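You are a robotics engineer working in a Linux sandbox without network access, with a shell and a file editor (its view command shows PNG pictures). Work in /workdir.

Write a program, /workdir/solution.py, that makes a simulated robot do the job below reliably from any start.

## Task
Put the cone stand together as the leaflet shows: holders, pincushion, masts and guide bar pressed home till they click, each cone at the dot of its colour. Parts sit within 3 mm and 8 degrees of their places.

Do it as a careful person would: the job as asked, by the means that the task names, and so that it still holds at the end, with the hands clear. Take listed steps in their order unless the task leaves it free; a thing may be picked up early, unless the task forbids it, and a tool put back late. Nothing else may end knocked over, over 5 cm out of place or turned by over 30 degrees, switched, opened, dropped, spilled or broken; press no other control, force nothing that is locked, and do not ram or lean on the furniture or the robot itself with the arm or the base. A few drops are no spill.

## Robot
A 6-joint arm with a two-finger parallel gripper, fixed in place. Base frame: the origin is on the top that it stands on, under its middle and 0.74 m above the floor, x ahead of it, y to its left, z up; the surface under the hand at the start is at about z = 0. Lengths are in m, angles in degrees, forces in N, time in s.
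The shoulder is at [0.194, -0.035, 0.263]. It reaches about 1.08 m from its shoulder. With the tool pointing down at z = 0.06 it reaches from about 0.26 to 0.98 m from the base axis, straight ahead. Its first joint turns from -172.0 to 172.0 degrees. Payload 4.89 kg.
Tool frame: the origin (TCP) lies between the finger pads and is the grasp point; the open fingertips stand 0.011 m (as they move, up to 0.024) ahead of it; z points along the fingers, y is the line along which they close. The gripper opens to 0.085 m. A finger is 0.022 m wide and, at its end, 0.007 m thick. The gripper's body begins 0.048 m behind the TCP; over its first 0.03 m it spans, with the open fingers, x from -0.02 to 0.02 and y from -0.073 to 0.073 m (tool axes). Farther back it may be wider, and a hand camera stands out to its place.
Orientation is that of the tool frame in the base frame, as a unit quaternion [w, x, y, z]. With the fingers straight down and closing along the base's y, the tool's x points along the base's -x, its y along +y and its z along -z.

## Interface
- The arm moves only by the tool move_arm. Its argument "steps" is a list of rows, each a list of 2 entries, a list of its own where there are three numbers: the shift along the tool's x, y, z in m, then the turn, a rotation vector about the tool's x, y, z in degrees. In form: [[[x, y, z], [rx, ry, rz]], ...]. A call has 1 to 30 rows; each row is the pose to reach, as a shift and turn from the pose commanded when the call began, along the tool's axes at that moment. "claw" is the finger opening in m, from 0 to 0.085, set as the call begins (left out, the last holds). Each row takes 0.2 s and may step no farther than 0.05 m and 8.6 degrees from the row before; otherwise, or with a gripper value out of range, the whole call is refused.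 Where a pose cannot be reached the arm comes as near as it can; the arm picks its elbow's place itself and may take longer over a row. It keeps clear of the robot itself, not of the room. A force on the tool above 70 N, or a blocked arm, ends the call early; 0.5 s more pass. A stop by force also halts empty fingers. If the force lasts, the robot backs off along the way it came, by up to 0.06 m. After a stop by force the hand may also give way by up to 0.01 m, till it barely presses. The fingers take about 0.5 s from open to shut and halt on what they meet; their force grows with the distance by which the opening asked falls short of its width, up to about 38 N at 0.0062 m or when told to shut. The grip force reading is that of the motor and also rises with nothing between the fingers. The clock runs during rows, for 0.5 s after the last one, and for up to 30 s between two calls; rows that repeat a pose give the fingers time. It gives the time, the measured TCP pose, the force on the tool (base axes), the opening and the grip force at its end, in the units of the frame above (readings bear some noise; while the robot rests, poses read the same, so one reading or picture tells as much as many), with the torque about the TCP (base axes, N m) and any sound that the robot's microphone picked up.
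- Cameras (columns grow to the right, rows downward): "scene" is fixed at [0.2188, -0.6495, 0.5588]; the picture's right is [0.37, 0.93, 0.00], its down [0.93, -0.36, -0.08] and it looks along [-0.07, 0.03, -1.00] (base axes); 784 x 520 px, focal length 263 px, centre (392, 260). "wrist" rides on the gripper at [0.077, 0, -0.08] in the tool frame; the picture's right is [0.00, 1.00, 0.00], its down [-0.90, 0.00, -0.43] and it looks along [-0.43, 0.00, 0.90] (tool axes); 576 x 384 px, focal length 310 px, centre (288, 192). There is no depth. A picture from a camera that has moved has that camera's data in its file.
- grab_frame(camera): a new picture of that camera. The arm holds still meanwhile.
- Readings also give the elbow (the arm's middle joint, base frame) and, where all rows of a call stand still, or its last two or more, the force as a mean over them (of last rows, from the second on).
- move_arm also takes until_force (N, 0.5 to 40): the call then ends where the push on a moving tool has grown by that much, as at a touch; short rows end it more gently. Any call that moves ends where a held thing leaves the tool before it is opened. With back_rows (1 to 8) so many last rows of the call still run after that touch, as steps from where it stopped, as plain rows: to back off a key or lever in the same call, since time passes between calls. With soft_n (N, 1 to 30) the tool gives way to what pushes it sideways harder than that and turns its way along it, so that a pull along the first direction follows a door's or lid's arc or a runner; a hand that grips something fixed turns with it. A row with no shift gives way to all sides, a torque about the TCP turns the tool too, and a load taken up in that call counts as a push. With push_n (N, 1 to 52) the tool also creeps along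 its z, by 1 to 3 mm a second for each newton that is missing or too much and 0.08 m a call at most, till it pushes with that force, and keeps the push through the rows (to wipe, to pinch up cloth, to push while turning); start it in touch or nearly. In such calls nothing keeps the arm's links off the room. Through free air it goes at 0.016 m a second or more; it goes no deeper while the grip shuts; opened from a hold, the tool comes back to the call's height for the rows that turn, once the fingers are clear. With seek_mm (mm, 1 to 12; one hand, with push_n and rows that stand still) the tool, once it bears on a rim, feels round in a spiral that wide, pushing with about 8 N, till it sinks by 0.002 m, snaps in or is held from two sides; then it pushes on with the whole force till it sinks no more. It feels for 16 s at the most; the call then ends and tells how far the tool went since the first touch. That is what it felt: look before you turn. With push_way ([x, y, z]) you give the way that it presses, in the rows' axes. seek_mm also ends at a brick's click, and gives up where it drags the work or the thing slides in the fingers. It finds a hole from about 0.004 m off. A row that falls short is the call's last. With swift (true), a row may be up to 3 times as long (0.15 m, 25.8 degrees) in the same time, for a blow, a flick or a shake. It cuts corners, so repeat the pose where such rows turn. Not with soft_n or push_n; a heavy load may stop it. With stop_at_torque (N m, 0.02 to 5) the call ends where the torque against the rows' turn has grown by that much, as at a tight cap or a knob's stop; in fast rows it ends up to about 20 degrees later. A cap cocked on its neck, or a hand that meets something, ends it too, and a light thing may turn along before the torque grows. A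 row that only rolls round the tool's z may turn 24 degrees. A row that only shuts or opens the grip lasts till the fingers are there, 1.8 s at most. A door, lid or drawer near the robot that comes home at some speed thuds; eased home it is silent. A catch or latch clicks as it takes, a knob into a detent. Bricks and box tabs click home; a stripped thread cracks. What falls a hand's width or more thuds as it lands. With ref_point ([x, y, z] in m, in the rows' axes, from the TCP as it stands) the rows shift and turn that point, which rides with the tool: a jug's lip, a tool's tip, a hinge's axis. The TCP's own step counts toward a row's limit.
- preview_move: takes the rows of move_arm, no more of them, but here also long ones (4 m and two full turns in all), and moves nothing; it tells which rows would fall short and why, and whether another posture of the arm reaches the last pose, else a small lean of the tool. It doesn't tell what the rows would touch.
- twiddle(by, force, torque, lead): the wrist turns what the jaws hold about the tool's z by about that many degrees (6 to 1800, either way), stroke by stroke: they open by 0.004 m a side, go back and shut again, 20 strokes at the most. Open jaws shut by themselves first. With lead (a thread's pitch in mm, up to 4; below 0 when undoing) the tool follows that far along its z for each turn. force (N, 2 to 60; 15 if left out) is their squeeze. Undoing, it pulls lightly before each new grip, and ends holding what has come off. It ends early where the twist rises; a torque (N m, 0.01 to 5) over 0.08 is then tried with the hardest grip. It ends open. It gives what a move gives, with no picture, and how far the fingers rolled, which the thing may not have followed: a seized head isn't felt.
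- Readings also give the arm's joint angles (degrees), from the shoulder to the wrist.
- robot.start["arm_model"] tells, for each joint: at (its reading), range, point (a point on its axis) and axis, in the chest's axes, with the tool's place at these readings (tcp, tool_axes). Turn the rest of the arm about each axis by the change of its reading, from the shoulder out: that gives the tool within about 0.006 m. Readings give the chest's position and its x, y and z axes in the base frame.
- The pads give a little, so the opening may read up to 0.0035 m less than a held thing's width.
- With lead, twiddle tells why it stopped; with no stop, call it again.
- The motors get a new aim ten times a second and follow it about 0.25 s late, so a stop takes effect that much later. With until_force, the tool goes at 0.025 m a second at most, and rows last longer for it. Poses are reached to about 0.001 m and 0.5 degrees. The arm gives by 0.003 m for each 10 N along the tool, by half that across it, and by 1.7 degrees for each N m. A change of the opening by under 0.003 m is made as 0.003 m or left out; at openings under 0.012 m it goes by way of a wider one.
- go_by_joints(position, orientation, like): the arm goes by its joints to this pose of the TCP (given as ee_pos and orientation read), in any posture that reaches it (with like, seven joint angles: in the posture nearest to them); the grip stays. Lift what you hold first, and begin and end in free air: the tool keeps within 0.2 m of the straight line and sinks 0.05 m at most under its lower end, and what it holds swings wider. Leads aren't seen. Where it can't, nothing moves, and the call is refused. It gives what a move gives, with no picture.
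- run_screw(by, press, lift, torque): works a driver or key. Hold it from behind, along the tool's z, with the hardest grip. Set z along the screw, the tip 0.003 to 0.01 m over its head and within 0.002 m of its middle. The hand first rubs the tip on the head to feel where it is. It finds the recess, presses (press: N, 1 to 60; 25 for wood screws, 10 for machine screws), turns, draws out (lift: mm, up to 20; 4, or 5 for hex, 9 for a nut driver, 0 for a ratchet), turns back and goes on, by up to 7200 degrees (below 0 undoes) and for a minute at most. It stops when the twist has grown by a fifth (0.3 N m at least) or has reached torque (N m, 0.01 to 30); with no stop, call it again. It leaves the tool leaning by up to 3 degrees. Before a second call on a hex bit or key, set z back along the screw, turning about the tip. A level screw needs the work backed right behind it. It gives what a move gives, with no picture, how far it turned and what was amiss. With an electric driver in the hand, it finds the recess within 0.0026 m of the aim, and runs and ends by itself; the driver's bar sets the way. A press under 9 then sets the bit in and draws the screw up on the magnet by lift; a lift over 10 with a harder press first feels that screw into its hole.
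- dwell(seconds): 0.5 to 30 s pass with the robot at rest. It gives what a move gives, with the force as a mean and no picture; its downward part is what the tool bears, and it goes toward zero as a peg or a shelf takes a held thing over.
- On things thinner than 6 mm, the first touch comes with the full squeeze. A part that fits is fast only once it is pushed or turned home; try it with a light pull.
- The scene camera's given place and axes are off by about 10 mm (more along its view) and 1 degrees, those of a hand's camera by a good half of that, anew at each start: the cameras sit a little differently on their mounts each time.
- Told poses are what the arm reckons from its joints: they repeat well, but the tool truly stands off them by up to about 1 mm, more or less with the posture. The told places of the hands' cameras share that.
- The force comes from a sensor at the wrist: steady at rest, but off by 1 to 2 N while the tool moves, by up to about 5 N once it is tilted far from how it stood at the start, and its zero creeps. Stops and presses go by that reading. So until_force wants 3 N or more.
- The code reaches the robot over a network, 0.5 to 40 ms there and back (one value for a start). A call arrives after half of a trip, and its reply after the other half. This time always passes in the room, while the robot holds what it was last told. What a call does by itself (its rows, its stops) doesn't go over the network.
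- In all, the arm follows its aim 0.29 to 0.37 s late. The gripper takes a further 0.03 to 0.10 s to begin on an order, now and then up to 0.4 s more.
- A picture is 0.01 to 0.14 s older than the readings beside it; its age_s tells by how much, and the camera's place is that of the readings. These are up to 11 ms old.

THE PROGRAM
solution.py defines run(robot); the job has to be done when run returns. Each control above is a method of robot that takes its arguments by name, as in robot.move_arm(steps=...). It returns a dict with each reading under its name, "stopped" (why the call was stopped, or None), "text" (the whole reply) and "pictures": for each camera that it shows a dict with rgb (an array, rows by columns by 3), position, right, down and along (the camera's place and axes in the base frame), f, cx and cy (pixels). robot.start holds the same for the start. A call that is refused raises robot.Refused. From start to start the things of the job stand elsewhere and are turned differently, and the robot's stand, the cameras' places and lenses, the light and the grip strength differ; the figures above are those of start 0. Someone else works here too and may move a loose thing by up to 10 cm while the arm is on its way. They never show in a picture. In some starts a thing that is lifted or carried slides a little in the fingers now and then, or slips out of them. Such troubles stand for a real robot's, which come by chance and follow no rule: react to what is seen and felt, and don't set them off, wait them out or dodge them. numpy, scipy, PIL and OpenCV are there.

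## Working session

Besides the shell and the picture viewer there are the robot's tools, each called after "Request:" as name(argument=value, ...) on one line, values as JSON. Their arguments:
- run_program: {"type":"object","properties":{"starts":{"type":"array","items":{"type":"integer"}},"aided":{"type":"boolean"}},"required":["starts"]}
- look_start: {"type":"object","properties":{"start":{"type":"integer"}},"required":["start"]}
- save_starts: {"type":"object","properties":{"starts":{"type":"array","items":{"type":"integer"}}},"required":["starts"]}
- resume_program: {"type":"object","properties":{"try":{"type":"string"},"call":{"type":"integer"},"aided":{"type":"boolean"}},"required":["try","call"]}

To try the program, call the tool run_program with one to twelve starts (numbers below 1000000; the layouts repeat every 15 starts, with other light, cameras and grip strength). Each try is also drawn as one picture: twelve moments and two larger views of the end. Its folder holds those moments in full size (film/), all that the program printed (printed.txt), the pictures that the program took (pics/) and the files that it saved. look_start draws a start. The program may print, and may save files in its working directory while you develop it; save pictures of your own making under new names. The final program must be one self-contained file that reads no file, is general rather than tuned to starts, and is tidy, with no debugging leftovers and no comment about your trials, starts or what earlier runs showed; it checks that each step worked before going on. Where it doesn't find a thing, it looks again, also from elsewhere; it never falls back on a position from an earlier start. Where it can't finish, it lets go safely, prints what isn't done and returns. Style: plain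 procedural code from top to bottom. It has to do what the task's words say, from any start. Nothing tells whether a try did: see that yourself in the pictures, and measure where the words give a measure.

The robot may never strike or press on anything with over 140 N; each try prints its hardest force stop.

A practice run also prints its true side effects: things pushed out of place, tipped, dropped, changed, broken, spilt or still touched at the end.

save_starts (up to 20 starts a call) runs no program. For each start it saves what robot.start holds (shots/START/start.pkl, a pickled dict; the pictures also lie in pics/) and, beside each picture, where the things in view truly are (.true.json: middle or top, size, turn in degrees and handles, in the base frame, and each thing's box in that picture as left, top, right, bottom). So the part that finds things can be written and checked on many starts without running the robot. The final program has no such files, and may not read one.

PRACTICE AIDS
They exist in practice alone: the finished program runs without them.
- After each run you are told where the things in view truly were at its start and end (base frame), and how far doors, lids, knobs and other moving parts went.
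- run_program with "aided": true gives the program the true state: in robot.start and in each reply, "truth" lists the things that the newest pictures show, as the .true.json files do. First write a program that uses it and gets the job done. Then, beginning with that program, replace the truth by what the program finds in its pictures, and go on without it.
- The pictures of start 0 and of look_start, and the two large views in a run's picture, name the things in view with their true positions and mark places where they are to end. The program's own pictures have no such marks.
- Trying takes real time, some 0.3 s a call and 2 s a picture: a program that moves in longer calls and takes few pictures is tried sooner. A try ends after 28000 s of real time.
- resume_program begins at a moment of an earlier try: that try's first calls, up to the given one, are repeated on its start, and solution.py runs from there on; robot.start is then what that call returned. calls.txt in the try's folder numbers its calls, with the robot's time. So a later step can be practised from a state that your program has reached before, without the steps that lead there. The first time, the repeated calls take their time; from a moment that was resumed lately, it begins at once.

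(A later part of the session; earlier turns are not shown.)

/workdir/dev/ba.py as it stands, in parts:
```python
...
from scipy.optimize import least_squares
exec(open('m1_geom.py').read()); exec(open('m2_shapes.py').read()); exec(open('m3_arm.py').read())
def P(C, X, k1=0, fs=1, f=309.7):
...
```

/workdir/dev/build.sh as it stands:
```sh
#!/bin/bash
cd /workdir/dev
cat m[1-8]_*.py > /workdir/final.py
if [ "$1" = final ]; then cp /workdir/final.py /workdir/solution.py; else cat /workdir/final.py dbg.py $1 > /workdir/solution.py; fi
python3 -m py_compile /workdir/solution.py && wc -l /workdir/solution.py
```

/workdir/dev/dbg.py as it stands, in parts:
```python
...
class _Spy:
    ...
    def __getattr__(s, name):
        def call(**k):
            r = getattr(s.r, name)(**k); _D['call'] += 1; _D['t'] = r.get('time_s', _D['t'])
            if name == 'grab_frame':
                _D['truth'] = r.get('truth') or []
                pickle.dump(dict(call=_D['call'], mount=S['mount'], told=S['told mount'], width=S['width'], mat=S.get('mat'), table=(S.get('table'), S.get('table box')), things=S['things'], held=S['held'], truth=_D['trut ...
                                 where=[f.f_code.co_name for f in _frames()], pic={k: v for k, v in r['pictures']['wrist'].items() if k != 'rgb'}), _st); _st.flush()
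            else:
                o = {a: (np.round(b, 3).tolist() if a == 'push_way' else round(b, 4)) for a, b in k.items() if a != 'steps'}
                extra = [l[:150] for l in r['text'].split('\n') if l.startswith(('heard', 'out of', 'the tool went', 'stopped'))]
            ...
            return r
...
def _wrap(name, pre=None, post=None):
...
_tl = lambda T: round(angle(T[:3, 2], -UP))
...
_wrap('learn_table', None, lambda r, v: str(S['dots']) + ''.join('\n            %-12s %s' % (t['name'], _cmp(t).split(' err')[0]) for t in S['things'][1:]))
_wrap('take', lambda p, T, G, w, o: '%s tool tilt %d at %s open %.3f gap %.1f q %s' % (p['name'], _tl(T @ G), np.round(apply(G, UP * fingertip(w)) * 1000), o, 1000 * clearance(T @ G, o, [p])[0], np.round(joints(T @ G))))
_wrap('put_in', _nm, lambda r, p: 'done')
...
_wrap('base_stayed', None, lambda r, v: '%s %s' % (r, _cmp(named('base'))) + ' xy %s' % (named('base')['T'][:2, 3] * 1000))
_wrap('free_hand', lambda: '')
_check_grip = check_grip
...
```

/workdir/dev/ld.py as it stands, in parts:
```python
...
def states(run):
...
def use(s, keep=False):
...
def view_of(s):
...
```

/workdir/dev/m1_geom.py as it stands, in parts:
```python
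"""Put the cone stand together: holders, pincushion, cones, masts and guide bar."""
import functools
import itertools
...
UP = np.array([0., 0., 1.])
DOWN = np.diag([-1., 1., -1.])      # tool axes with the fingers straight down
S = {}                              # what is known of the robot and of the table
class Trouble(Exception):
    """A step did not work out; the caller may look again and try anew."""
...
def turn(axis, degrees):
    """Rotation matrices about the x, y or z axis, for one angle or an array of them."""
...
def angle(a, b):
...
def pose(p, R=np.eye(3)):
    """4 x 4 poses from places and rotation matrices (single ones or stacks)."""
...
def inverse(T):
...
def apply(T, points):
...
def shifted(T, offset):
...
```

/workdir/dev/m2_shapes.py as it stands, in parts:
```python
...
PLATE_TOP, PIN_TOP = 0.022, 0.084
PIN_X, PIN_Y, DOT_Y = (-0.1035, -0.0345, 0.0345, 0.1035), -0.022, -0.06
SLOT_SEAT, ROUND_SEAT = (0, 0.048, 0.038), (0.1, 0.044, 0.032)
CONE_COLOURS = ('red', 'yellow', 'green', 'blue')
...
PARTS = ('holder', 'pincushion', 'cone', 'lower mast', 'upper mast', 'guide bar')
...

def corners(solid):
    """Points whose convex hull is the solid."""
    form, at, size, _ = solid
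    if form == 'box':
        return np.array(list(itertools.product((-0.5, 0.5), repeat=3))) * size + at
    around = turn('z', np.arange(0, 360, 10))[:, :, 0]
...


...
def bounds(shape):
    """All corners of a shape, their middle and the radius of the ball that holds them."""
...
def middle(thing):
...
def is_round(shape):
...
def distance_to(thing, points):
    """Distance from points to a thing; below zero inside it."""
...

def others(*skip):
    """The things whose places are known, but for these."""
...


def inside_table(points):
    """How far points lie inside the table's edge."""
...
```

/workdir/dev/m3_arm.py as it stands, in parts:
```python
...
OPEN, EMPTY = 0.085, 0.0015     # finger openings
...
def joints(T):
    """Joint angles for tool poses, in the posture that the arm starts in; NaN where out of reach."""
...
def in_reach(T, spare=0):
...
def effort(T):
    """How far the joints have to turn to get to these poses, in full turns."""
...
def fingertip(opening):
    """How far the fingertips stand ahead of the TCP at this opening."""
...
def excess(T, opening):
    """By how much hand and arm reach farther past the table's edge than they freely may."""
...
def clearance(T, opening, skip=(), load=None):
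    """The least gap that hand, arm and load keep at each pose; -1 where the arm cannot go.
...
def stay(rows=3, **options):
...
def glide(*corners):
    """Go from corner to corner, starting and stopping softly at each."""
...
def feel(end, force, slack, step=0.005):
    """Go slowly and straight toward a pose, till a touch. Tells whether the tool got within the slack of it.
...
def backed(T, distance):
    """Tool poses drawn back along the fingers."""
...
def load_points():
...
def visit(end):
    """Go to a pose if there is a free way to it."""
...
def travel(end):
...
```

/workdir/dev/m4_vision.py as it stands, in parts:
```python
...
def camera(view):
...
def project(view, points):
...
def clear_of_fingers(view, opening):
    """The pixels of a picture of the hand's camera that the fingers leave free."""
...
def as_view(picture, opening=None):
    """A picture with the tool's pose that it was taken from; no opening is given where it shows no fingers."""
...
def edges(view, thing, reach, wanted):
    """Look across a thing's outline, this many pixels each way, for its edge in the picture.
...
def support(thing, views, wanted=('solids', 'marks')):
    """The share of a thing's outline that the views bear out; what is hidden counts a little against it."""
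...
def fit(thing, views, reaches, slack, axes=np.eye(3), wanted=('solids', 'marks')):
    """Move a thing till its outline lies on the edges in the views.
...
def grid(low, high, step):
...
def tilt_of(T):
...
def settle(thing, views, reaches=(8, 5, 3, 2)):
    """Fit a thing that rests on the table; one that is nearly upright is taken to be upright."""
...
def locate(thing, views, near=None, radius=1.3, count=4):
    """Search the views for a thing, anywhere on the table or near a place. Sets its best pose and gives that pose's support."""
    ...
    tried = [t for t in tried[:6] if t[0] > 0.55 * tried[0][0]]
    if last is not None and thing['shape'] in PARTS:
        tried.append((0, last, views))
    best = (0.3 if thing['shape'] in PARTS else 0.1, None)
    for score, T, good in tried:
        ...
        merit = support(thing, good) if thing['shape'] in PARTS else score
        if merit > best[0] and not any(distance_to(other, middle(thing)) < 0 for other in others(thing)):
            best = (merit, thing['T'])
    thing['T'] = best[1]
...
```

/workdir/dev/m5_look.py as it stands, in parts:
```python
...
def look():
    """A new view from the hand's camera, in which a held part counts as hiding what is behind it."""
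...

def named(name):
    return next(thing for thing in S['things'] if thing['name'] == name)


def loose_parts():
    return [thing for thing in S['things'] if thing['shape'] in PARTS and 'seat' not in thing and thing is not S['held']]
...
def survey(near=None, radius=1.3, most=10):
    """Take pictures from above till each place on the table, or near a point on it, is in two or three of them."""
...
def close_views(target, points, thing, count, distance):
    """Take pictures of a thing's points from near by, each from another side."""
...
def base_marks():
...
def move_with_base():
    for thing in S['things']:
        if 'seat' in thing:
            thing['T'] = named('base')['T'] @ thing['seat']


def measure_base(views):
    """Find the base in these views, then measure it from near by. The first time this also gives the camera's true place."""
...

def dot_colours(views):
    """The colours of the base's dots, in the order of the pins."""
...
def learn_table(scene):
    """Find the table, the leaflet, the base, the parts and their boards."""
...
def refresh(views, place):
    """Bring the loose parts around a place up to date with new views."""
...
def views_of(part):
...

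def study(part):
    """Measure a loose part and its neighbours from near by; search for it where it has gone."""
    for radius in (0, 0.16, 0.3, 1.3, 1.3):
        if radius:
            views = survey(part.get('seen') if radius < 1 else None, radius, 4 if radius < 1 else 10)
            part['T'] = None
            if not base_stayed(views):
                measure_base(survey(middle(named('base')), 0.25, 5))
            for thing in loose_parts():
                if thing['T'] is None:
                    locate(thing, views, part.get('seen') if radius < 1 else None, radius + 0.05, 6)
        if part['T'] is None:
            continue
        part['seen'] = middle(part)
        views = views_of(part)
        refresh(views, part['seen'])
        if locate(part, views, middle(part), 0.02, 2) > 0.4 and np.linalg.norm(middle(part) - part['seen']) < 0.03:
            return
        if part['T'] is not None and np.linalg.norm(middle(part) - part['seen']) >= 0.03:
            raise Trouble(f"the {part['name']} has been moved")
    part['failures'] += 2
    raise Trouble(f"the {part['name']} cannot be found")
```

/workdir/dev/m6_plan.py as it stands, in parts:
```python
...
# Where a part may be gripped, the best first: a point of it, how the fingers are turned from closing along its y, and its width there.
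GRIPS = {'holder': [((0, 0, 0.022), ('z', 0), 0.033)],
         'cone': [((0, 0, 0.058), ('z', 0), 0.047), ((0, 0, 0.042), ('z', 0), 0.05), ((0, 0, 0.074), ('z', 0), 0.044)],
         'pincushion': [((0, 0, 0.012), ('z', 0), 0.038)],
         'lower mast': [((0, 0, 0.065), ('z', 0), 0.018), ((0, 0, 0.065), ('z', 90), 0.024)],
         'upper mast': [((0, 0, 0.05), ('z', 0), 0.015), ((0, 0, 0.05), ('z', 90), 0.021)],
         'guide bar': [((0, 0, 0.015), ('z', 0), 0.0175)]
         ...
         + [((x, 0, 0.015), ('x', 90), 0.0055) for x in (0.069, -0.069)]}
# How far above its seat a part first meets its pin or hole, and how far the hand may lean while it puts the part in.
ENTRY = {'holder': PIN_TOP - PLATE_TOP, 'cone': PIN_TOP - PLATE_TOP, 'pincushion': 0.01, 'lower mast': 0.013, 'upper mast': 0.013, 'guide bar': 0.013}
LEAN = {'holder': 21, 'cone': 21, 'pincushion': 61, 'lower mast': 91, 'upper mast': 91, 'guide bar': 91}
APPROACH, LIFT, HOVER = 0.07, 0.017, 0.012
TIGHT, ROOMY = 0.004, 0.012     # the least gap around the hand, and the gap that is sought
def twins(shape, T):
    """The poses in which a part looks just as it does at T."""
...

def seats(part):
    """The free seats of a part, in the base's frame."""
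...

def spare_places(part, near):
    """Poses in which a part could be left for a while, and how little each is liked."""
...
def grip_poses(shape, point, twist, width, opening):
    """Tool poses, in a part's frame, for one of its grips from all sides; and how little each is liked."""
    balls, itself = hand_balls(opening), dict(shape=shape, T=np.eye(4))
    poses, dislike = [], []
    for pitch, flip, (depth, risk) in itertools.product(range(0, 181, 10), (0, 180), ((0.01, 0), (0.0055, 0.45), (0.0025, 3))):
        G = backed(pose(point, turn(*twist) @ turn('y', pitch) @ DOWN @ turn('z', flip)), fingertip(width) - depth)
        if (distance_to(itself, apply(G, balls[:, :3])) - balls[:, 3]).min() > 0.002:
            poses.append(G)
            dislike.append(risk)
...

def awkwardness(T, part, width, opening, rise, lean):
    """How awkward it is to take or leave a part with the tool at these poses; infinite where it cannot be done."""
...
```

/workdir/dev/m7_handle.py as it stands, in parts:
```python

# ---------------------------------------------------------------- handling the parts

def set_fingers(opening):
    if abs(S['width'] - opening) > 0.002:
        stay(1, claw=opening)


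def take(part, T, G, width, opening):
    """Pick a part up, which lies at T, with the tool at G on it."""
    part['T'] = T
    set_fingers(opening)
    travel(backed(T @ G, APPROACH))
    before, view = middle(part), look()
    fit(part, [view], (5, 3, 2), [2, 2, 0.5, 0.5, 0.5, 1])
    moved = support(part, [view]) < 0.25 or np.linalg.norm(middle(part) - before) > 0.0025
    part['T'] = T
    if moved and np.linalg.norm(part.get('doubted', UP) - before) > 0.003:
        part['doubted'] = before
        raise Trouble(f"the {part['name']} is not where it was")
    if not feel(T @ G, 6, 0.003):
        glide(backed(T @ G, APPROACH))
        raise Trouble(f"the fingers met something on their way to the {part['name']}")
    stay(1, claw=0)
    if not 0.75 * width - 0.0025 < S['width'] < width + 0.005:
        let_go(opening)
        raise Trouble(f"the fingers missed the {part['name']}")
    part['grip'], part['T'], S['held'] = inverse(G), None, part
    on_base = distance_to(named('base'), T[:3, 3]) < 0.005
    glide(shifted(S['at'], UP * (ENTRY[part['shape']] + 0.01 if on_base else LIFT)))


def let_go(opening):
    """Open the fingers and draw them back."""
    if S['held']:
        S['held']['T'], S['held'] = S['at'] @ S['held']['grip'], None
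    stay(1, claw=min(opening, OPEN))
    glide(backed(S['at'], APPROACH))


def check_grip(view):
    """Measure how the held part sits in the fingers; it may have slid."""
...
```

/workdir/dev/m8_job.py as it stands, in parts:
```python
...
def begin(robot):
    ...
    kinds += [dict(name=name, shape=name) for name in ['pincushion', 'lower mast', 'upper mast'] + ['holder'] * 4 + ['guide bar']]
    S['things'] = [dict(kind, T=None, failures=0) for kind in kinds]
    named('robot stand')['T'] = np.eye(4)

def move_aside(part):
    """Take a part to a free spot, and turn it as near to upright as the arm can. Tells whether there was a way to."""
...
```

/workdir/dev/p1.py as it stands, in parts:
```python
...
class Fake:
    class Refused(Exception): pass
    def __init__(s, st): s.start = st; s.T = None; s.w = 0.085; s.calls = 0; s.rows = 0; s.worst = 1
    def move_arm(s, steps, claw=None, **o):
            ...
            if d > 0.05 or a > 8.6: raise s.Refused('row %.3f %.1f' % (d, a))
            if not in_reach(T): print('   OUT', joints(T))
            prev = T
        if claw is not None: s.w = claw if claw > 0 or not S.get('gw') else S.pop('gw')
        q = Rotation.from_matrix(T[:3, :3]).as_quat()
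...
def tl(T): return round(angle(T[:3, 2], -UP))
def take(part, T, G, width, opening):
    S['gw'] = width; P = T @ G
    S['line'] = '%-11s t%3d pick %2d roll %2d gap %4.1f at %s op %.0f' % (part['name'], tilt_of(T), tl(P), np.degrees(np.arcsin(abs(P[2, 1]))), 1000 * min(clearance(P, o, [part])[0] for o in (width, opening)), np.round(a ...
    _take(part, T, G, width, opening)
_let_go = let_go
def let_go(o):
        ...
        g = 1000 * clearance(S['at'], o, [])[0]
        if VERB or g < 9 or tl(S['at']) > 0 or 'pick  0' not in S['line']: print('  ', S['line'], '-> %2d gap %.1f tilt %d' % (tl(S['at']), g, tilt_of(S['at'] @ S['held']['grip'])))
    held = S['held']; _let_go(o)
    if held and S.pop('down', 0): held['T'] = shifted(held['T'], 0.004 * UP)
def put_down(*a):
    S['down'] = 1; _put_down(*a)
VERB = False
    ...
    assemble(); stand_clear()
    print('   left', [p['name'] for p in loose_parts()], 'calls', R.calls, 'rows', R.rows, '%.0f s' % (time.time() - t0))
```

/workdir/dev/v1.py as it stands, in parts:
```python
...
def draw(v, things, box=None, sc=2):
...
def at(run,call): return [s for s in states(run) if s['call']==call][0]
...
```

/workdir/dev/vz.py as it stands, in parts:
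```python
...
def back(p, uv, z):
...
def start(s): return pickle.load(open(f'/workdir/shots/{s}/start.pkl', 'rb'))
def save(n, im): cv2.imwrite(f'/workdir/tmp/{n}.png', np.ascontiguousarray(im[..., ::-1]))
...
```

```bash
cd /workdir/dev; python3 - <<'E'
def sub(f, a, b):
    s=open(f).read(); assert s.count(a)==1, (f,a,s.count(a)); open(f,'w').write(s.replace(a,b))
def between(f, a, b, new):
    s=open(f).read(); i=s.index(a); j=s.index(b) if b else len(s); open(f,'w').write(s[:i]+new+s[j:])
between('m5_look.py','def measure_base(','def dot_colours(','''def base_views(count):
    base = named('base')
    both_ways = np.vstack([base_marks(), base_marks() * [-1, -1, 1]]) + 0.002 * UP
    return close_views(apply(base['T'], PLATE_TOP * UP), apply(base['T'], base_marks() if S['calibrated'] else both_ways), base, count, 0.25)


def measure_base(views):
    """Find the base in these views, then measure it from near by. The first time this also gives the camera's true place."""
    base, last, mount = named('base'), named('base')['T'], S['mount']
    for thing in S['things']:
        if 'seat' in thing:
            thing['T'] = None
    try:
        if locate(base, views) < 0.2:
            raise Trouble('the base is not in sight')
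        if last is not None and base['T'][:3, 0] @ last[:3, 0] < 0:
            base['T'] = base['T'] @ pose([0, 0, 0], turn('z', 180))
        move_with_base()
        close, lens = (base_views(3), []) if S['calibrated'] else (base_views(6), [8, 8, 8, 1, 1, 1])
        fit(base, views + close, (25, 16, 10, 6, 4), [20, 20, 0.3, 0.01, 0.01, 8] + lens, wanted=['solids'])
        either = [dict(base, T=base['T'] @ pose([0, 0, 0], turn('z', flip))) for flip in (0, 180)]
        base['T'] = None
        base['T'] = max(either, key=lambda guess: support(guess, close, ['marks']))['T']
        move_with_base()
        fit(base, close, (5, 3, 2, 2), [5, 5, 0.3, 0.01, 0.01, 2] + lens, wanted=['marks'])
        if support(base, close, ['marks']) < (0.3 if S['calibrated'] else 0.6):
            raise Trouble('the marks on the base were not made out')
    except Trouble:
        base['T'], S['mount'] = last, mount
        raise
    finally:
        move_with_base()
    return close


def base_stayed(views):
    """Whether the base's marks, as far as these views show them, are where they should be. If so its place is brought up to date."""
    base = named('base')
    before = base['T']
    views = [view for view in views if np.linalg.norm(camera(view)[:3, 3] - before[:3, 3]) < 0.45]
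    if sum(len(edges(view, base, 3, ['marks'])[0]) for view in views) < 12:
        return True
    fit(base, views, (5, 3, 2), [1.5, 1.5, 0.1, 0.01, 0.01, 0.3], wanted=['marks'])
    sure, off = np.concatenate([edges(view, base, 3, ['marks'])[3:] for view in views], 1)
    if (sure * np.exp(-(off / 2) ** 2)).sum() < 0.25 * len(sure):
        base['T'] = before
        return False
    move_with_base()
    return True


def find_base_anew():
    return measure_base(survey(middle(named('base')), 0.25, 5))


def check_base():
    """Make sure of the base's place from near by, and give the views of it."""
    views = base_views(3)
    return views if base_stayed(views) else find_base_anew()


''')
between('m5_look.py','def study(',None,'''def study(part):
    """Measure a loose part and its neighbours from near by; search for it where it has gone."""
    for radius in (0, 0.16, 0.3, 1.3, 1.3):
        near = part.get('seen') if radius < 1 else None
        if radius and (near is not None or radius > 1):
            views = survey(near, radius, 4 if radius < 1 else 10)
            part['T'] = None
            if not base_stayed(views):
                check_base()
            for thing in loose_parts():
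                if thing['T'] is None:
                    locate(thing, views, near, radius + 0.05, 6)
        for _ in range(2):
            if part['T'] is not None:
                part['seen'] = middle(part)
                views = views_of(part)
                refresh(views, part['seen'])
                if np.linalg.norm(middle(part) - part['seen']) < 0.03:
                    if locate(part, views, middle(part), 0.02, 2) > 0.4:
                        return
                    break
    part['failures'] += 2
    raise Trouble(f"the {part['name']} cannot be found")
''')
sub('m4_vision.py',"""    if last is not None and thing['shape'] in PARTS:
        tried.append((0, last, views))
""","""    if thing['shape'] in PARTS:     # it may be where it was, or have fallen into a seat there
        tried += [(0, T, views) for T in [last] + seats_below(thing) if T is not None]
""")
sub('m4_vision.py',"""        if merit > best[0] and not any(distance_to(other, middle(thing)) < 0 for other in others(thing)):
""","""        clash = any(distance_to(other, middle(thing)) < 0 for other in others(thing)) and seat_under(thing) is None
        if merit > best[0] and not clash:
""")
# seats move up into the shapes' section
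between('m6_plan.py','def seats(part):','def spare_places(','''def seat_poses(part):
    """The poses in which a part may sit in a free seat, in the base's frame."""
    return np.concatenate([twins(part['shape'], pose(place)) for place in free_seats(part)])


''')
sub('m6_plan.py',"""# How far above its seat a part first meets its pin or hole, and how far the hand may lean while it puts the part in.
ENTRY = {'holder': PIN_TOP - PLATE_TOP, 'cone': PIN_TOP - PLATE_TOP, 'pincushion': 0.01, 'lower mast': 0.013, 'upper mast': 0.013, 'guide bar': 0.013}
""","""# How far the hand may lean while it puts a part in.
""")
sub('m2_shapes.py',"""

def corners(solid):""","""# How far above its seat a part first meets its pin or hole, and how far above it the part may stick unless it is pressed.
ENTRY = {'holder': PIN_TOP - PLATE_TOP, 'cone': PIN_TOP - PLATE_TOP, 'pincushion': 0.01, 'lower mast': 0.013, 'upper mast': 0.013, 'guide bar': 0.013}
STICKS = {'holder': 0.033, 'cone': 0.003, 'pincushion': 0.005, 'lower mast': 0.005, 'upper mast': 0.005, 'guide bar': 0.005}


def corners(solid):""")
sub('m2_shapes.py',"""def others(*skip):""","""def named(name):
    return next(thing for thing in S['things'] if thing['name'] == name)


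def others(*skip):""")
sub('m5_look.py',"""def named(name):
    return next(thing for thing in S['things'] if thing['name'] == name)


""","")
sub('m2_shapes.py',"""def inside_table(points):""","""def free_seats(part):
    \"\"\"Where a part may go, in the base's frame.\"\"\"
    shape = part['shape']
    if shape == 'holder':
        taken = [thing['seat'][0, 3] for thing in S['things'] if thing['shape'] == 'holder' and 'seat' in thing and thing is not part]
        return np.array([(x, PIN_Y, PLATE_TOP) for x in PIN_X if x not in taken])
    if shape == 'cone':
        return np.array([(PIN_X[S['dots'].index(part['colour'])], PIN_Y, PLATE_TOP)])
    return np.array([ROUND_SEAT if shape == 'pincushion' else SLOT_SEAT + UP * {'lower mast': 0, 'upper mast': 0.085, 'guide bar': 0.155}[shape]])


def seat_under(part):
    \"\"\"The seat in which a part stands, home or not, as a pose in the base's frame; None if it stands in none.\"\"\"
    if part['shape'] not in PARTS:
        return None
    local = inverse(named('base')['T']) @ part['T']
    askew = angle(local[:3, 2], UP) > 6 or not is_round(part['shape']) and abs(local[0, 0]) < 0.99
    for place in free_seats(part):
        off = local[:3, 3] - place
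        if not askew and np.linalg.norm(off[:2]) < 0.0035 and -0.003 < off[2] < STICKS[part['shape']]:
            return pose(place)
    return None


def seats_below(part):
    \"\"\"Poses in which a part would stand in a seat close to where it was last seen.\"\"\"
    poses = named('base')['T'] @ pose(free_seats(part))
    return [shifted(T, lift * UP) for T in poses for lift in np.arange(0, STICKS[part['shape']], 0.009)
            if 'seen' in part and np.linalg.norm((T[:3, 3] - part['seen'])[:2]) < 0.04]


def inside_table(points):""")
sub('m6_plan.py',"GRIPS = {'holder': [((0, 0, 0.022), ('z', 0), 0.033)],","GRIPS = {'holder': [((0, 0, 0.017), ('z', 0), 0.033), ((0, 0, 0.023), ('z', 0), 0.032)],")
between('m6_plan.py','def awkwardness(',None,'''def awkwardness(T, part, width, opening, rise, lean, leeway=0.15):
    """How awkward it is to take or leave a part with the tool at these poses; infinite where it cannot be done."""
    stack, T = T.shape[:-2], T.reshape(-1, 4, 4)
    tilt = np.degrees(np.arccos((-T[:, 2, 2]).clip(-1, 1)))
    gap, beyond = np.where((tilt < lean) & in_reach(T, 2), ROOMY, -1.), np.zeros(len(T))
    checks = [(T, opening), (T, width), (shifted(T, rise * UP), width)] + [(backed(T, APPROACH * share), opening) for share in (1, 0.3, 0.6)]
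    for poses, fingers in checks:
        good = gap > TIGHT
        gap[good] = np.minimum(gap[good], clearance(poses[good], fingers, [part]))
    good = gap > TIGHT
    beyond[good] = np.maximum(excess(T[good], opening), excess(backed(T[good], APPROACH), opening))
    cost = 3 * (ROOMY - gap) / ROOMY + 40 * beyond + (tilt / 50) ** 2 + tilt / 100 + 0.5 * ~in_reach(T, 12) + 0.2 * effort(T)
    return np.where(good & (beyond <= leeway), cost, np.inf).reshape(stack)


def best_grip(part, goals, dislike, rise, lean, leeway):
    """The best way to take a part so that it can be left at one of the goals: its pose, the tool's pose on it, the width and the opening."""
    shape, least, best = part['shape'], np.inf, None
    same = twins(shape, part['T'])
    for (rank, (point, twist, width)), play in itertools.product(enumerate(GRIPS[shape]), (0.008, 0.0045)):
        handicap = 0.4 * np.sqrt(rank) + 20 * abs(point[0]) + (play < 0.008)
        if handicap > least:
            continue
        opening = width + 2 * play
        G, cost = grip_poses(shape, point, twist, width, opening)
        taking = awkwardness(same[:, None] @ G, part, width, opening, LIFT, 80, leeway) + 1.5 * np.abs((same[:, None] @ G)[..., 2, 1])
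        taking += S['rng'].uniform(0, 0.01 + 0.4 * part['failures'], taking.shape)
        cost = cost + handicap + taking.min(0)
        for k in np.flatnonzero(np.isfinite(cost))[np.argsort(cost[np.isfinite(cost)])]:
            if cost[k] + np.min(dislike) > least:
                break
            total = cost[k] + (awkwardness(goals @ G[k], part, width, width + 0.01, rise, lean) + dislike).min()
            if total < least:
                least, best = total, (same[taking[:, k].argmin()], G[k], width, opening)
    return best


def grip_for_seat(part, leeway):
    shape = part['shape']
    return best_grip(part, named('base')['T'] @ seat_poses(part), 0, ENTRY[shape] + HOVER, LEAN[shape], leeway)


def grip_for_moving(part, leeway):
    return best_grip(part, *spare_places(part, middle(part)), 0.03, 95 if part['shape'] == 'guide bar' else 72, leeway)


def in_the_way(part, plan, leeway):
    """A loose neighbour that has to go before the plan finds a grip on a part; None if that would not help."""
    places = np.vstack([middle(part), apply(named('base')['T'], free_seats(part))])
    near = sorted(((distance_to(thing, places).min(), k) for k, thing in enumerate(S['things'])
                   if thing['T'] is not None and thing is not part and thing['shape'] in PARTS and 'seat' not in thing))
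    near = [S['things'][k] for distance, k in near[:6] if distance < 0.2]
    poses, found = [thing['T'] for thing in near], None
    for thing in near:
        thing['T'] = None
        if plan(part, leeway):
            found = thing
            break
    for thing, T in zip(near, poses):
        thing['T'] = T
    return found


def best_goal(part, goals, dislike, rise, lean):
    """Which of the goals suits the held part best."""
    cost = awkwardness(goals @ inverse(part['grip']), part, S['width'], S['width'] + 0.01, rise, lean) + dislike
    if not np.isfinite(cost.min()):
        raise Trouble(f"the {part['name']} cannot be left anywhere as it is held")
    return cost.argmin()
''')
open('m7_handle.py','w').write('''

# ---------------------------------------------------------------- handling the parts

def set_fingers(opening):
    if abs(S['width'] - opening) > 0.002:
        stay(1, claw=opening)


def take(part, T, G, width, opening):
    """Pick a part up, which lies at T, with the tool at G on it."""
    part['T'] = T
    set_fingers(opening)
    travel(backed(T @ G, APPROACH))
    before, view = middle(part), look()
    fit(part, [view], (5, 3, 2), [2, 2, 0.5, 0.5, 0.5, 1])
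    moved = support(part, [view]) < 0.25 or np.linalg.norm(middle(part) - before) > 0.0025
    part['T'] = T
    if moved and np.linalg.norm(part.get('doubted', UP) - before) > 0.003:
        part['doubted'] = before
        raise Trouble(f"the {part['name']} is not where it was")
    if not feel(T @ G, 6, 0.003):
        glide(backed(T @ G, APPROACH))
        raise Trouble(f"the fingers met something on their way to the {part['name']}")
    stay(1, claw=0)
    if not 0.75 * width - 0.0025 < S['width'] < width + 0.005:
        let_go(opening)
        raise Trouble(f"the fingers missed the {part['name']}")
    part.update(T=None, grip=inverse(G), width=S['width'], turned=False)
    S['held'] = part
    on_base = distance_to(named('base'), T[:3, 3]) < 0.005
    glide(shifted(S['at'], UP * (ENTRY[part['shape']] + 0.01 if on_base else LIFT)))


def let_go(opening):
    """Open the fingers and draw them back."""
    if S['held']:
        S['held']['T'], S['held'] = S['at'] @ S['held']['grip'], None
    stay(1, claw=min(opening, OPEN))
    glide(backed(S['at'], APPROACH))


def check_grip(view):
    """Measure how the held part sits in the fingers; it may have slid out of them or down a little, and swung."""
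    part, tool = S['held'], view['tool']
    view = dict(view, clear=clear_of_fingers(view, S['width']), maps={})
    pinch = pose(UP * (fingertip(S['width']) - 0.005))
    ways = [UP] + [-tool[2, :3] * [1, 0, 1]] * int(tool[2, 2] > -0.9)
    slides = [0 * UP] + [length * way for length in (0.006, 0.012, 0.018) for way in ways]
    best = (0, part['grip'])
    for k, (slide, pitch) in enumerate(itertools.product(slides, (0, -8, 8, -18, 18))):
        part['T'] = tool @ pinch @ pose(slide, turn('y', pitch)) @ inverse(pinch) @ part['grip']
        fit(part, [view], (9, 6, 3, 2), [2, 0.5, 3, 2, 5, 1], tool[:3, :3])
        best = max(best, (support(part, [view]) - 0.08 * (k > 0), inverse(tool) @ part['T']), key=lambda pair: pair[0])
        if best[0] > 0.55:
            break
    part['T'] = None
    if best[0] > 0.28:
        part['grip'] = best[1]


def height_over(T):
    return S['at'][2, 3] - T[2, 3]


def rise_to(T, height):
    glide(shifted(S['at'], (height - height_over(T)) * UP))


def snapped(since):
    return S['sounds'][since:][-1:] == ['snap']


def bear_down(force, **options):
    """Push straight down with this force. Tells whether the robot's force limit cut that short."""
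    return 'limit' in (stay(3, push_n=force, push_way=(-S['at'][2, :3]).tolist(), **options) or '')


def push_home(home, most, since):
    """Push down ever harder, till a snap is heard or the tool has got past its home pose."""
    force = 10
    while not snapped(since) and force <= most and height_over(home) > -0.003:
        before = S['at']
        if bear_down(force):
            break
        if height_over(before) > -0.002:
            force += 7


def press(part, since):
    """Press a part that stands in its seat home with the fingertips, provided that they meet it at the right height."""
    shape = part['shape']
    opening = 0.012 if shape == 'holder' else 0       # a holder's pin comes up between the fingers
    top = apply(part['T'], UP * bounds(shape)[0][:, 2].max())
    rise = ENTRY[shape] + HOVER
    T = backed(pose(top, twins(shape, part['T'])[:, :3, :3] @ DOWN), fingertip(opening))
    home = T[awkwardness(shifted(T, HOVER * UP), part, opening, opening, rise, 10).argmin()]
    set_fingers(opening)
    travel(shifted(home, rise * UP))
    met = feel(shifted(home, -0.0045 * UP), 4, STICKS[shape] + 0.0045, 0.002) and height_over(home) > -0.003
    if met:
        push_home(home, 52, since)
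    rise_to(home, rise + 0.03)
    if not met:
        raise Trouble(f"the {part['name']} does not stand right in its seat")


def line_up(part):
    """Carry the held part over a seat and set it right by the camera. Gives the seat and the tool's pose with the part home."""
    base, rise, free = named('base'), ENTRY[part['shape']] + HOVER, seat_poses(part)
    for sure in (False, False, True):
        seat = free[best_goal(part, base['T'] @ free, 0, rise, LEAN[part['shape']] + 15)]
        travel(shifted(base['T'] @ seat @ inverse(part['grip']), (rise + 0.015) * UP))
        view, before = look(), base['T']
        check_grip(view)
        if base_stayed([view]) or sure:
            break
        check_base()
    home = min(twins(part['shape'], base['T'] @ seat) @ inverse(part['grip']), key=lambda T: np.abs(T - S['at'])[:3, :3].sum())
    travel(shifted(home, rise * UP))
    return seat, home


def put_in(part):
    """Put the held part in its seat, and push it home unless it is a cone."""
    shape, rim, as_taken = part['shape'], ENTRY[part['shape']] - 0.003, part['grip']
    by_its_end = shape == 'guide bar' and abs(inverse(as_taken)[0, 3]) > 0.04      # a hard push would turn it in the fingers
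    for attempt in range(4):
        if attempt == 2:
            check_base()
        part['grip'] = as_taken
        seat, home = line_up(part)
        since = len(S['sounds'])
        feel(shifted(home, -0.005 * UP), 4, 0.009 if shape == 'cone' else rim + 0.011, 0.002 if by_its_end else 0.005)
        if shape != 'cone' and rim < height_over(home) < rim + 0.008:
            bear_down(3 if by_its_end else 8, seek_mm=4)
        if by_its_end:
            if 0.004 < height_over(home) < rim:
                bear_down(5)
            check_grip(look())
            home = shifted(S['at'], UP * ((named('base')['T'] @ seat)[2, 3] - (S['at'] @ part['grip'])[2, 3]))
        deep_enough = height_over(home) < (0.004 if shape == 'cone' else 0.006 if by_its_end else rim)
        borne = shape == 'cone' or height_over(home) > (0.008 if shape == 'holder' else -0.0035)
        if snapped(since) or deep_enough and borne:
            break
        rise_to(home, ENTRY[shape] + HOVER)
    else:
        raise Trouble(f"the {part['name']} does not go into its seat")
    if shape != 'cone' and not by_its_end:
        push_home(home, 52 if shape == 'holder' else 38 if angle(home[:3, 2], -UP) < 25 else 10, since)
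    let_go(S['width'] + 0.012)
    make_fast(part, seat, since)


def in_place(part, views):
    """Whether the views show a part standing in its seat, home or not."""
    seat, found = part['T'], False
    for lift in np.arange(0, STICKS[part['shape']], 0.009):
        part['T'] = shifted(seat, lift * UP)
        fit(part, views, (6, 4, 2), [3, 3, 3, 2, 2, 2])
        found = found or support(part, views) > 0.3 and seat_under(part) is not None
    part['T'] = seat
    return found


def make_fast(part, seat, since):
    """See to it that a part which was left in a seat is home: by its snap, or else by the camera."""
    part['seat'] = seat
    move_with_base()
    part['seen'] = middle(part)
    try:
        for pressing in (False,) if part['shape'] == 'cone' else (True, True, False):
            if snapped(since):
                break
            if not in_place(part, [look()]) and not in_place(part, views_of(part)):
                raise Trouble(f"the {part['name']} is not in its seat")
            if pressing:
                press(part, since)
    except Trouble:
        del part['seat']
        raise
    part['sure'] = snapped(since) or part['shape'] == 'cone'


def put_down(part):
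    """Leave the held part on a free spot of the mat, as near to upright as the arm can."""
    goals, dislike = spare_places(part, part['seen'])
    goal = goals[best_goal(part, goals, dislike, 0.03, 100)]
    travel(shifted(goal @ inverse(part['grip']), 0.04 * UP))
    check_grip(look())
    T = goal @ inverse(part['grip'])
    travel(shifted(T, 0.015 * UP))
    if not feel(shifted(T, -0.004 * UP), 4, 0.008, 0.002):
        glide(shifted(T, 0.04 * UP))
        raise Trouble(f"something is in the way where the {part['name']} was to be left")
    let_go(S['width'] + 0.016)


def put_down_by_touch(part):
    """Lower the held part onto a free spot of the mat till it touches, however it sits in the fingers."""
    spots = spare_places(part, part['seen'])[0][[0, -1], :3, 3] * [1, 1, 0]
    T = pose(spots[:, None] + 0.17 * UP, turn('z', np.arange(0, 360, 30)) @ DOWN).reshape(-1, 4, 4)
    travel(T[awkwardness(shifted(T, -0.13 * UP), part, S['width'], S['width'] + 0.02, 0.13, 10).argmin()])
    feel(shifted(S['at'], -0.145 * UP), 4, 0.1)
    part['seen'] = S['at'][:3, 3] * [1, 1, 0]
    let_go(S['width'] + 0.02)
    part['T'] = None
''')
between('m8_job.py','def move_aside(',None,'''def move_aside(part, leeway):
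    """Take a part to a free spot, and turn it toward upright. Tells whether there was a way to."""
    grip = grip_for_moving(part, leeway)
    if grip:
        take(part, *grip)
        put_down(part)
        part['moves'] += 1
    return bool(grip)


def advance(part):
    """Bring a loose part a step nearer to its seat: put it in, or set it up for a better grip, or make room around it."""
    study(part)
    if seat_under(part) is not None:
        return make_fast(part, seat_under(part), len(S['sounds']))
    for leeway in (0, 0.05, 0.15):      # how much farther than usual the arm may reach past the table's edge
        grip = grip_for_seat(part, leeway)
        if grip:
            take(part, *grip)
            return put_in(part)
        if part['moves'] < 3 and move_aside(part, leeway):
            return
        neighbour = in_the_way(part, grip_for_moving if part['moves'] < 3 else grip_for_seat, leeway)
        if neighbour and neighbour['moves'] < 3:
            study(neighbour)
            if move_aside(neighbour, leeway):
                return
    raise Trouble(f"there is no way to grip the {part['name']}")


def recover():
    """After trouble: put down what is still held, or look for it where it fell."""
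    part = S['held']
    for by_touch in (False, False, True, True):
        if S['held']:
            part.update(seen=S['at'][:3, 3] * [1, 1, 0], moves=0)
            with contextlib.suppress(Trouble):
                if S['width'] < EMPTY:
                    S['held'] = None
                    study(part)
                elif by_touch or part['turned']:
                    put_down_by_touch(part)
                else:
                    put_down(part)
    if S['held']:
        with contextlib.suppress(Trouble):
            feel(shifted(S['at'], -apply(S['at'], load_points())[:, 2].min() * UP), 4, 0.004)
            let_go(S['width'] + 0.016)
        S['held'] = None


def assemble():
    """Put the loose parts in, in the leaflet's order. Tells whether all went in."""
    for shape in PARTS:
        for _ in range(50):
            waiting = [part for part in loose_parts() if part['shape'] == shape and part['failures'] < 8]
            if not waiting:
                break
            part = min(waiting, key=lambda part: (int(part['failures']), part['T'] is None, part['T'] is not None and tilt_of(part['T']) > 5))
            try:
                advance(part)
            except Trouble as trouble:
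                print(f'Trying again: {trouble}.')
                part['failures'] += 0.3 if S['width'] < EMPTY and S['held'] else 1
                part['moves'] = min(part['moves'], 2)
                recover()
        if any(part['shape'] == shape for part in loose_parts()):
            return False
    return True


def all_there():
    """Look the finished stand over. Parts that are not seen in their places count as loose again."""
    views = check_base()
    for part in [thing for thing in S['things'] if 'seat' in thing and thing['shape'] == 'cone']:
        if not in_place(part, views) and not in_place(part, views_of(part)):
            del part['seat'], part['sure']
    return not loose_parts()


def stand_clear():
    """Lift the hand away from everything."""
    for height in (0.1, 0.05):
        if visit(shifted(S['at'], UP * height)):
            break


def run(robot):
    begin(robot)
    learnt = False
    for _ in range(4):
        try:
            if not learnt:
                learn_table(as_view(robot.start['pictures']['scene']))
                learnt = True
            if not assemble() or all_there():
                break
        except Trouble as trouble:
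            print(f'Trying again: {trouble}.')
    with contextlib.suppress(Trouble):
        stand_clear()
    left = [part['name'] for part in S['things'] if part['shape'] in PARTS and not part.get('sure')]
    print(f"Not done: {', '.join(left)}." if left else 'The cone stand is put together.')
''')
sub('m8_job.py',"T=None, failures=0)","T=None, failures=0, moves=0)")
sub('m1_geom.py',"import functools","import contextlib\nimport functools")
sub('m5_look.py',"""        if 'seat' in thing:
            thing['T'] = named('base')['T'] @ thing['seat']""","""        if 'seat' in thing:
            thing['T'] = named('base')['T'] @ thing['seat']""")
sub('dbg.py',"_wrap('free_hand', lambda: '')","_wrap('recover', lambda: '')\n_wrap('put_down_by_touch', _nm)\n_wrap('check_base', lambda: '')\n_wrap('in_the_way', None, lambda r, p, f, l: '%s %s %s' % (r and r['name'], f.__name__, l))\n_wrap('all_there', None, lambda r: r)")
sub('dbg.py',"'%s tool tilt %d at %s open %.3f gap %.1f q %s' % (p['name'], _tl(T @ G), np.round(apply(G, UP * fingertip(w)) * 1000), o, 1000 * clearance(T @ G, o, [p])[0], np.round(joints(T @ G))))","'%s tool tilt %d at %s open %.3f gap %.1f excess %.0f q %s' % (p['name'], _tl(T @ G), np.round(apply(G, UP * fingertip(w)) * 1000), o, 1000 * clearance(T @ G, o, [p])[0], 1000 * excess(T @ G, o)[0], np.round(joints(T @ G))))")
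sub('dbg.py',"o = {a: (np.round(b, 3).tolist() if a == 'push_way' else round(b, 4)) for a, b in k.items() if a != 'steps'}","o = {a: round(float(b), 4) for a, b in k.items() if a not in ('steps', 'push_way')}")
E
./build.sh; cat > t8.py <<'E'
exec(open('ld.py').read())
# all in-hand checks again
for run in ('013_start0','013_start2','013_start6'):
    for s in states(run):
        if s['where'][:2] in (['look','line_up'],['look','put_down']) and (s['held']['shape']!='guide bar' or s['call'] in (407,398,562,612)) and s['call']<700:
            v=use(s); p=S['held']; g=p['grip']; t0=time.time(); check_grip(v)
            m=apply(v['tool']@p['grip'],bounds(p['shape'])[1]); nm={'holder':'cone holder','cone':p.get('colour','')+' overlock'}.get(p['shape'],p['shape'])
            c=[np.array(u['centre']) for u in s['truth'] if nm in u['name']]
            if not c: continue
            e=min((m-x for x in c),key=np.linalg.norm)*1000; c0=bounds(p['shape'])[1]; sh=(apply(p['grip'],c0)-apply(g,c0))*1000
            if np.abs(e).max()>2 or np.abs(sh).max()>2 or 'mast' in nm: print(run[4:],s['call'],p['name'],'shift',sh.round(1),'err',e.round(1),'sup %.2f'%support(dict(p,T=v['tool']@p['grip']),[dict(v,clear=clear_of_fingers(v,S['width']),maps={})]),'%.1fs'%(time.time()-t0))
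E
python3 t8.py
```

```text
1683 /workdir/solution.py
start0 145 holder shift [0.  0.2 0.5] err [ 0.3  0.7 -2.6] sup 0.57 0.0s
start0 190 holder shift [-0.4  0.3  0.1] err [ 1.   2.1 -1.5] sup 0.42 0.5s
start0 208 holder shift [-0.3  0.2 -0.2] err [ 0.7  0.3 -2.4] sup 0.58 0.0s
start0 348 lower mast shift [-0.1  0.  -0.6] err [ 0.2 -0.8 -1.7] sup 0.43 0.4s
start0 378 upper mast shift [ 0.2  0.3 -0.1] err [ 0.   0.1 -2.1] sup 0.59 0.0s
start0 562 guide bar shift [0. 0. 0.] err [-2.5  0.3  0.3] sup 0.17 1.0s
start2 121 holder shift [-1.  -0.2  9.5] err [ 0.7  0.4 -1.7] sup 0.54 0.3s
start2 310 lower mast shift [ 0.5 -0.2  0.3] err [ 0.8 -0.3  0.2] sup 0.68 0.0s
start2 331 upper mast shift [-0.1 -0.1  5.8] err [ 1.  -0.3 -3. ] sup 0.40 0.4s
start2 372 upper mast shift [ 1.1 -0.1  1.8] err [ 0.6 -0.6  0.8] sup 0.68 0.0s
start6 136 holder shift [0. 0. 0.] err [-4.8 -3.5  1.4] sup 0.06 0.2s
start6 348 pincushion shift [ 2.4 -0.  -1. ] err [-0.1  0.2  0. ] sup 0.65 0.0s
start6 458 green cone shift [ 0.7  0.  19.2] err [ 0.5 -0.5 -0.4] sup 0.63 0.5s
start6 464 green cone shift [-0.1 -0.1  3.3] err [ 0.9 -0.7 -1.1] sup 0.62 0.6s
start6 482 lower mast shift [ 0.6 -0.  -0.4] err [ 0.1 -0.3 -1.9] sup 0.71 0.0s
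start6 503 upper mast shift [ 0.5 -0.   0.7] err [-1.2 -0.2 -1.2] sup 0.30 0.4s
start6 589 upper mast shift [ 0.6 -0.  -0.5] err [ 0.2 -0.5 -1.1] sup 0.47 0.4s
start6 606 upper mast shift [ 0.  -0.1 -0.6] err [-7.1 11.6 -0.5] sup 0.41 0.4s
start6 623 upper mast shift [-0.5  0.3 -0.3] err [ 0.4 -0.2 -0.6] sup 0.48 0.3s
start6 640 upper mast shift [-0.2 -0.1 -0.2] err [-0.1 -0.3 -1.3] sup 0.51 0.3s
start6 657 upper mast shift [0.5 0.1 2.1] err [ 0.7 -1.1 -3. ] sup 0.45 0.4s
start6 674 upper mast shift [0.2 0.  0.1] err [-6.3 11.4 -0.3] sup 0.40 0.4s
start6 691 upper mast shift [-0.1 -0.  -0.7] err [-6.5 10.5 -1. ] sup 0.28 0.4s
```

```bash
cd /workdir/dev; python3 - <<'E'
def sub(f, a, b):
    s=open(f).read(); assert s.count(a)==1, (f,a,s.count(a)); open(f,'w').write(s.replace(a,b))
sub('m7_handle.py',"(0, -8, 8, -18, 18)","(0, -8, 8, -18, 18, -32, 32)")
sub('m7_handle.py',"""        part['grip'] = best[1]
""","""        part['grip'] = best[1]
    elif best[0] < 0.1 and part['failures'] < 3:
        part['turned'] = True
        raise Trouble(f"the {part['name']} has turned in the fingers")
""")
E
./build.sh; cat > t9.py <<'E'
exec(open('v1.py').read().split("if __name__")[0])
st=states('013_start6'); ims=[]
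for k,s in enumerate(st):
    if 'views_of' in s['where'] and s['call']>570 and 'views_of' in st[k-1]['where'] and s['call']<900:
        v=use(s); V=[view_of(st[k-1]),v]; p=named('upper mast'); 
        r=locate(p,V,middle(p),0.02,2); c=[np.array(u['centre']) for u in s['truth'] if 'upper' in u['name']][0]
        q=dict(p,T=p['T']@pose([0,0,0.07],turn('x',180))); T=p['T']; p['T']=None; settle(q,V,(3,2)); sq=support(q,V); p['T']=T
        print(s['call'],'%.2f flip %.2f'%(r,sq),((middle(p)-c)*1000).round(1))
        if len(ims)<5:
            u=project(v,middle(p)).astype(int); ims.append(draw(v,[(p,(255,0,0))],(max(u[0]-90,0),max(u[1]-90,0),max(u[0]-90,0)+180,max(u[1]-90,0)+180)))
Image.fromarray(np.hstack(ims)).save('/tmp/a.png')
s=at('013_start6',581); v=use(s); p=named('upper mast'); p['moves']=0; p['T']=shifted(p['T'],0.002*UP)
S['dots']=CONE_COLOURS
g=grip_for_seat(p,0); print(g)
goals=named('base')['T']@seat_poses(p); print(named('base')['T'])
G,c=grip_poses('upper mast',(0,0,0.05),('z',90),0.021,0.037); same=twins('upper mast',p['T'])
tk=awkwardness(same[:,None]@G,p,0.021,0.037,LIFT,80,0).min(0); lv=awkwardness(goals[:,None]@G,p,0.021,0.031,0.025,91)
for k in range(len(G)):
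    if np.isfinite(tk[k]): print(round(angle(G[k,:3,2],-UP)),c[k],tk[k].round(2),lv[:,k].round(2),clearance(goals@G[k],0.031,[p]).round(3),joints(goals@G[k]).round()[:,2:5].tolist())
E
python3 t9.py
```

```text
1686 /workdir/solution.py
577 0.54 flip 0.45 [ 0.4  0.5 -2. ]
579 0.47 flip 0.35 [ 0.  -0.1 -1.7]
581 0.46 flip 0.38 [ 0.2 -0.3 -2. ]
598 0.60 flip 0.52 [ 0.3 -0.  -1.6]
615 0.64 flip 0.54 [ 0.4 -0.8 -1.6]
632 0.57 flip 0.48 [-0.6 -0.1 -1.4]
649 0.56 flip 0.48 [-0.3 -0.5 -1.2]
666 0.55 flip 0.48 [ 0.3 -0.  -1.7]
683 0.57 flip 0.51 [-0.1 -0.2 -1.7]
700 0.59 flip 0.49 [ 0.3 -0.5 -1.6]
717 0.55 flip 0.47 [-0.1 -0.3 -1.3]
734 0.62 flip 0.52 [ 0.3 -0.4 -2. ]
751 0.58 flip 0.52 [ 0.2  0.2 -1. ]
768 0.57 flip 0.46 [ 0.2 -0.2 -1.5]
785 0.58 flip 0.49 [ 0.1 -0.2 -1.1]
802 0.58 flip 0.47 [-0.1 -0.6 -1.6]
819 0.56 flip 0.47 [ 0.1 -0.2 -1.3]
836 0.63 flip 0.52 [ 0.2 -0.6 -1.9]
853 0.60 flip 0.52 [ 0.2 -0.3 -2.3]
870 0.57 flip 0.48 [ 0.4 -0.4 -1.3]
887 0.56 flip 0.48 [-0.7  0.1 -1.1]
None
[[-0.8497  0.5273  0.      0.301 ]
 [-0.5273 -0.8497 -0.     -0.4757]
 [ 0.     -0.      1.     -0.0016]
 [ 0.      0.      0.      1.    ]]
90 3.0 1.36 [inf inf] [-1. -1.] [[nan, nan, 102.0], [130.0, 283.0, 57.0]]
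90 3.0 1.8 [inf inf] [-1. -1.] [[nan, nan, 102.0], [130.0, 283.0, 57.0]]
```

View /tmp/a.png

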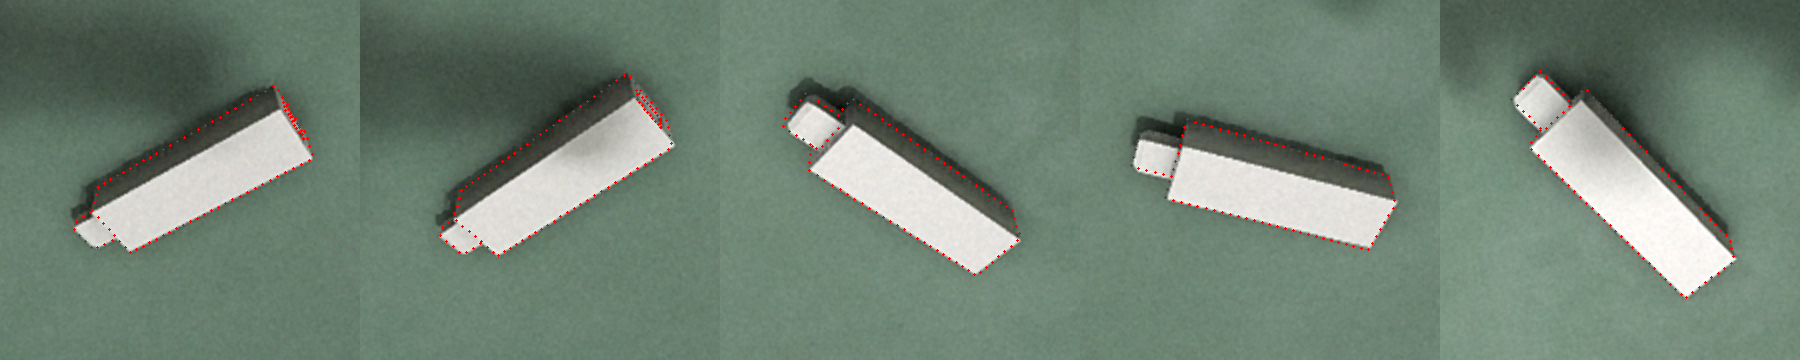

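```bash
cd /workdir/dev; python3 - <<'E'
def sub(f, a, b):
    s=open(f).read(); assert s.count(a)==1, (f,a,s.count(a)); open(f,'w').write(s.replace(a,b))
sub('m6_plan.py',"""    poses, dislike = [], []
    for pitch, flip, (depth, risk) in itertools.product(range(0, 181, 10), (0, 180), ((0.01, 0), (0.0055, 0.45), (0.0025, 3))):
        G = backed(pose(point, turn(*twist) @ turn('y', pitch) @ DOWN @ turn('z', flip)), fingertip(width) - depth)
        if (distance_to(itself, apply(G, balls[:, :3])) - balls[:, 3]).min() > 0.002:
""","""    pad = grid([-0.01, -0.029], [0.01, -0.001], 0.002).reshape(-1, 3)[:, [0, 2, 1]] + UP * fingertip(width)
    depths = [(0.01, 0), (0.0055, 0.45), (0.0025, 3)] + [(0.0005, 3.1), (-0.0015, 3.2), (-0.004, 3.4)] * (not is_round(shape))
    poses, dislike = [], []
    for pitch, flip, (depth, risk) in itertools.product(range(0, 181, 10), (0, 180), depths):
        G = backed(pose(point, turn(*twist) @ turn('y', pitch) @ DOWN @ turn('z', flip)), fingertip(width) - depth)
        firm = depth > 0.002 or (distance_to(itself, apply(G, pad)) < 0).mean() > 0.18      # a pad's corner may do on a flat face
        if firm and (distance_to(itself, apply(G, balls[:, :3])) - balls[:, 3]).min() > 0.002:
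""")
s=open('p1.py').read()
s=s.replace("            if not in_reach(T): print('   OUT', joints(T))\n","            if not in_reach(T): print('   OUT', joints(T))\n            s.worst = max(s.worst, excess(T, s.w)[0])\n").replace("s.worst = 1","s.worst = 0")
s=s.replace("        if claw is not None:","""        if 'until_force' in o and S.get('stop') is not None and T[2, 3] < S['stop']: T = shifted(T, UP * (S['stop'] - T[2, 3]))
        if claw is not None:""")
s=s.replace("def put_down(*a):","""_line_up, _press = line_up, press
def line_up(part):
    seat, home = _line_up(part); S['stop'] = home[2, 3] + (0.028 if part['shape'] == 'holder' else 0.001); return seat, home
def press(part, since): S['sounds'].append('snap')
check_base = lambda: None
def put_down(*a):""").replace("    held = S['held']; _let_go(o)","    held = S['held']; S['stop'] = None; _let_go(o)")
s=s.replace("gap %4.1f at %s op %.0f' % (","gap %4.1f ex %.0f at %s op %.0f' % (").replace("for o in (width, opening)), np.round","for o in (width, opening)), 1000 * excess(P, opening)[0], np.round")
s=s.replace("if VERB or g < 9 or","if VERB or g < 9 or 'ex 0' not in S['line'] or excess(S['at'], o)[0] > 0 or").replace("gap %.1f tilt %d' % (tl(S['at']), g,","gap %.1f ex %.0f tilt %d' % (tl(S['at']), g, 1000 * excess(S['at'], o)[0],")
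s=s.replace("'rows', R.rows,","'rows', R.rows, 'worst excess %.0f' % (1000 * R.worst),")
open('p1.py','w').write(s)
E
./build.sh; (python3 p1.py 1 0 2 3 4 5 6 7 > /tmp/p1a.txt 2>&1 &) ; timeout 570 python3 p1.py 8 9 10 11 12 13 14 > /tmp/p1b.txt 2>&1; cat /tmp/p1a.txt /tmp/p1b.txt | sed -E 's/ +/ /g' | awk '/holder t ?(0|14) pick 0/ {next} {print}' | cut -c1-120 | head -150
```

```text
1689 /workdir/solution.py
start 1
Traceback (most recent call last):
 File "/workdir/dev/p1.py", line 79, in <module>
 assemble(); stand_clear()
 ~~~~~~~~^^
 File "<string>", line 78, in assemble
 File "<string>", line 38, in advance
 File "<string>", line 23, in move_aside
 File "/workdir/dev/p1.py", line 74, in put_down
 S['down'] = 1; _put_down(*a)
 ~~~~~~~~~^^^^
 File "<string>", line 190, in put_down
KeyError: 'seen'
start 8
Traceback (most recent call last):
 File "/workdir/dev/p1.py", line 79, in <module>
 assemble(); stand_clear()
 ~~~~~~~~^^
 File "<string>", line 78, in assemble
 File "<string>", line 38, in advance
 File "<string>", line 23, in move_aside
 File "/workdir/dev/p1.py", line 74, in put_down
 S['down'] = 1; _put_down(*a)
 ~~~~~~~~~^^^^
 File "<string>", line 190, in put_down
KeyError: 'seen'
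```

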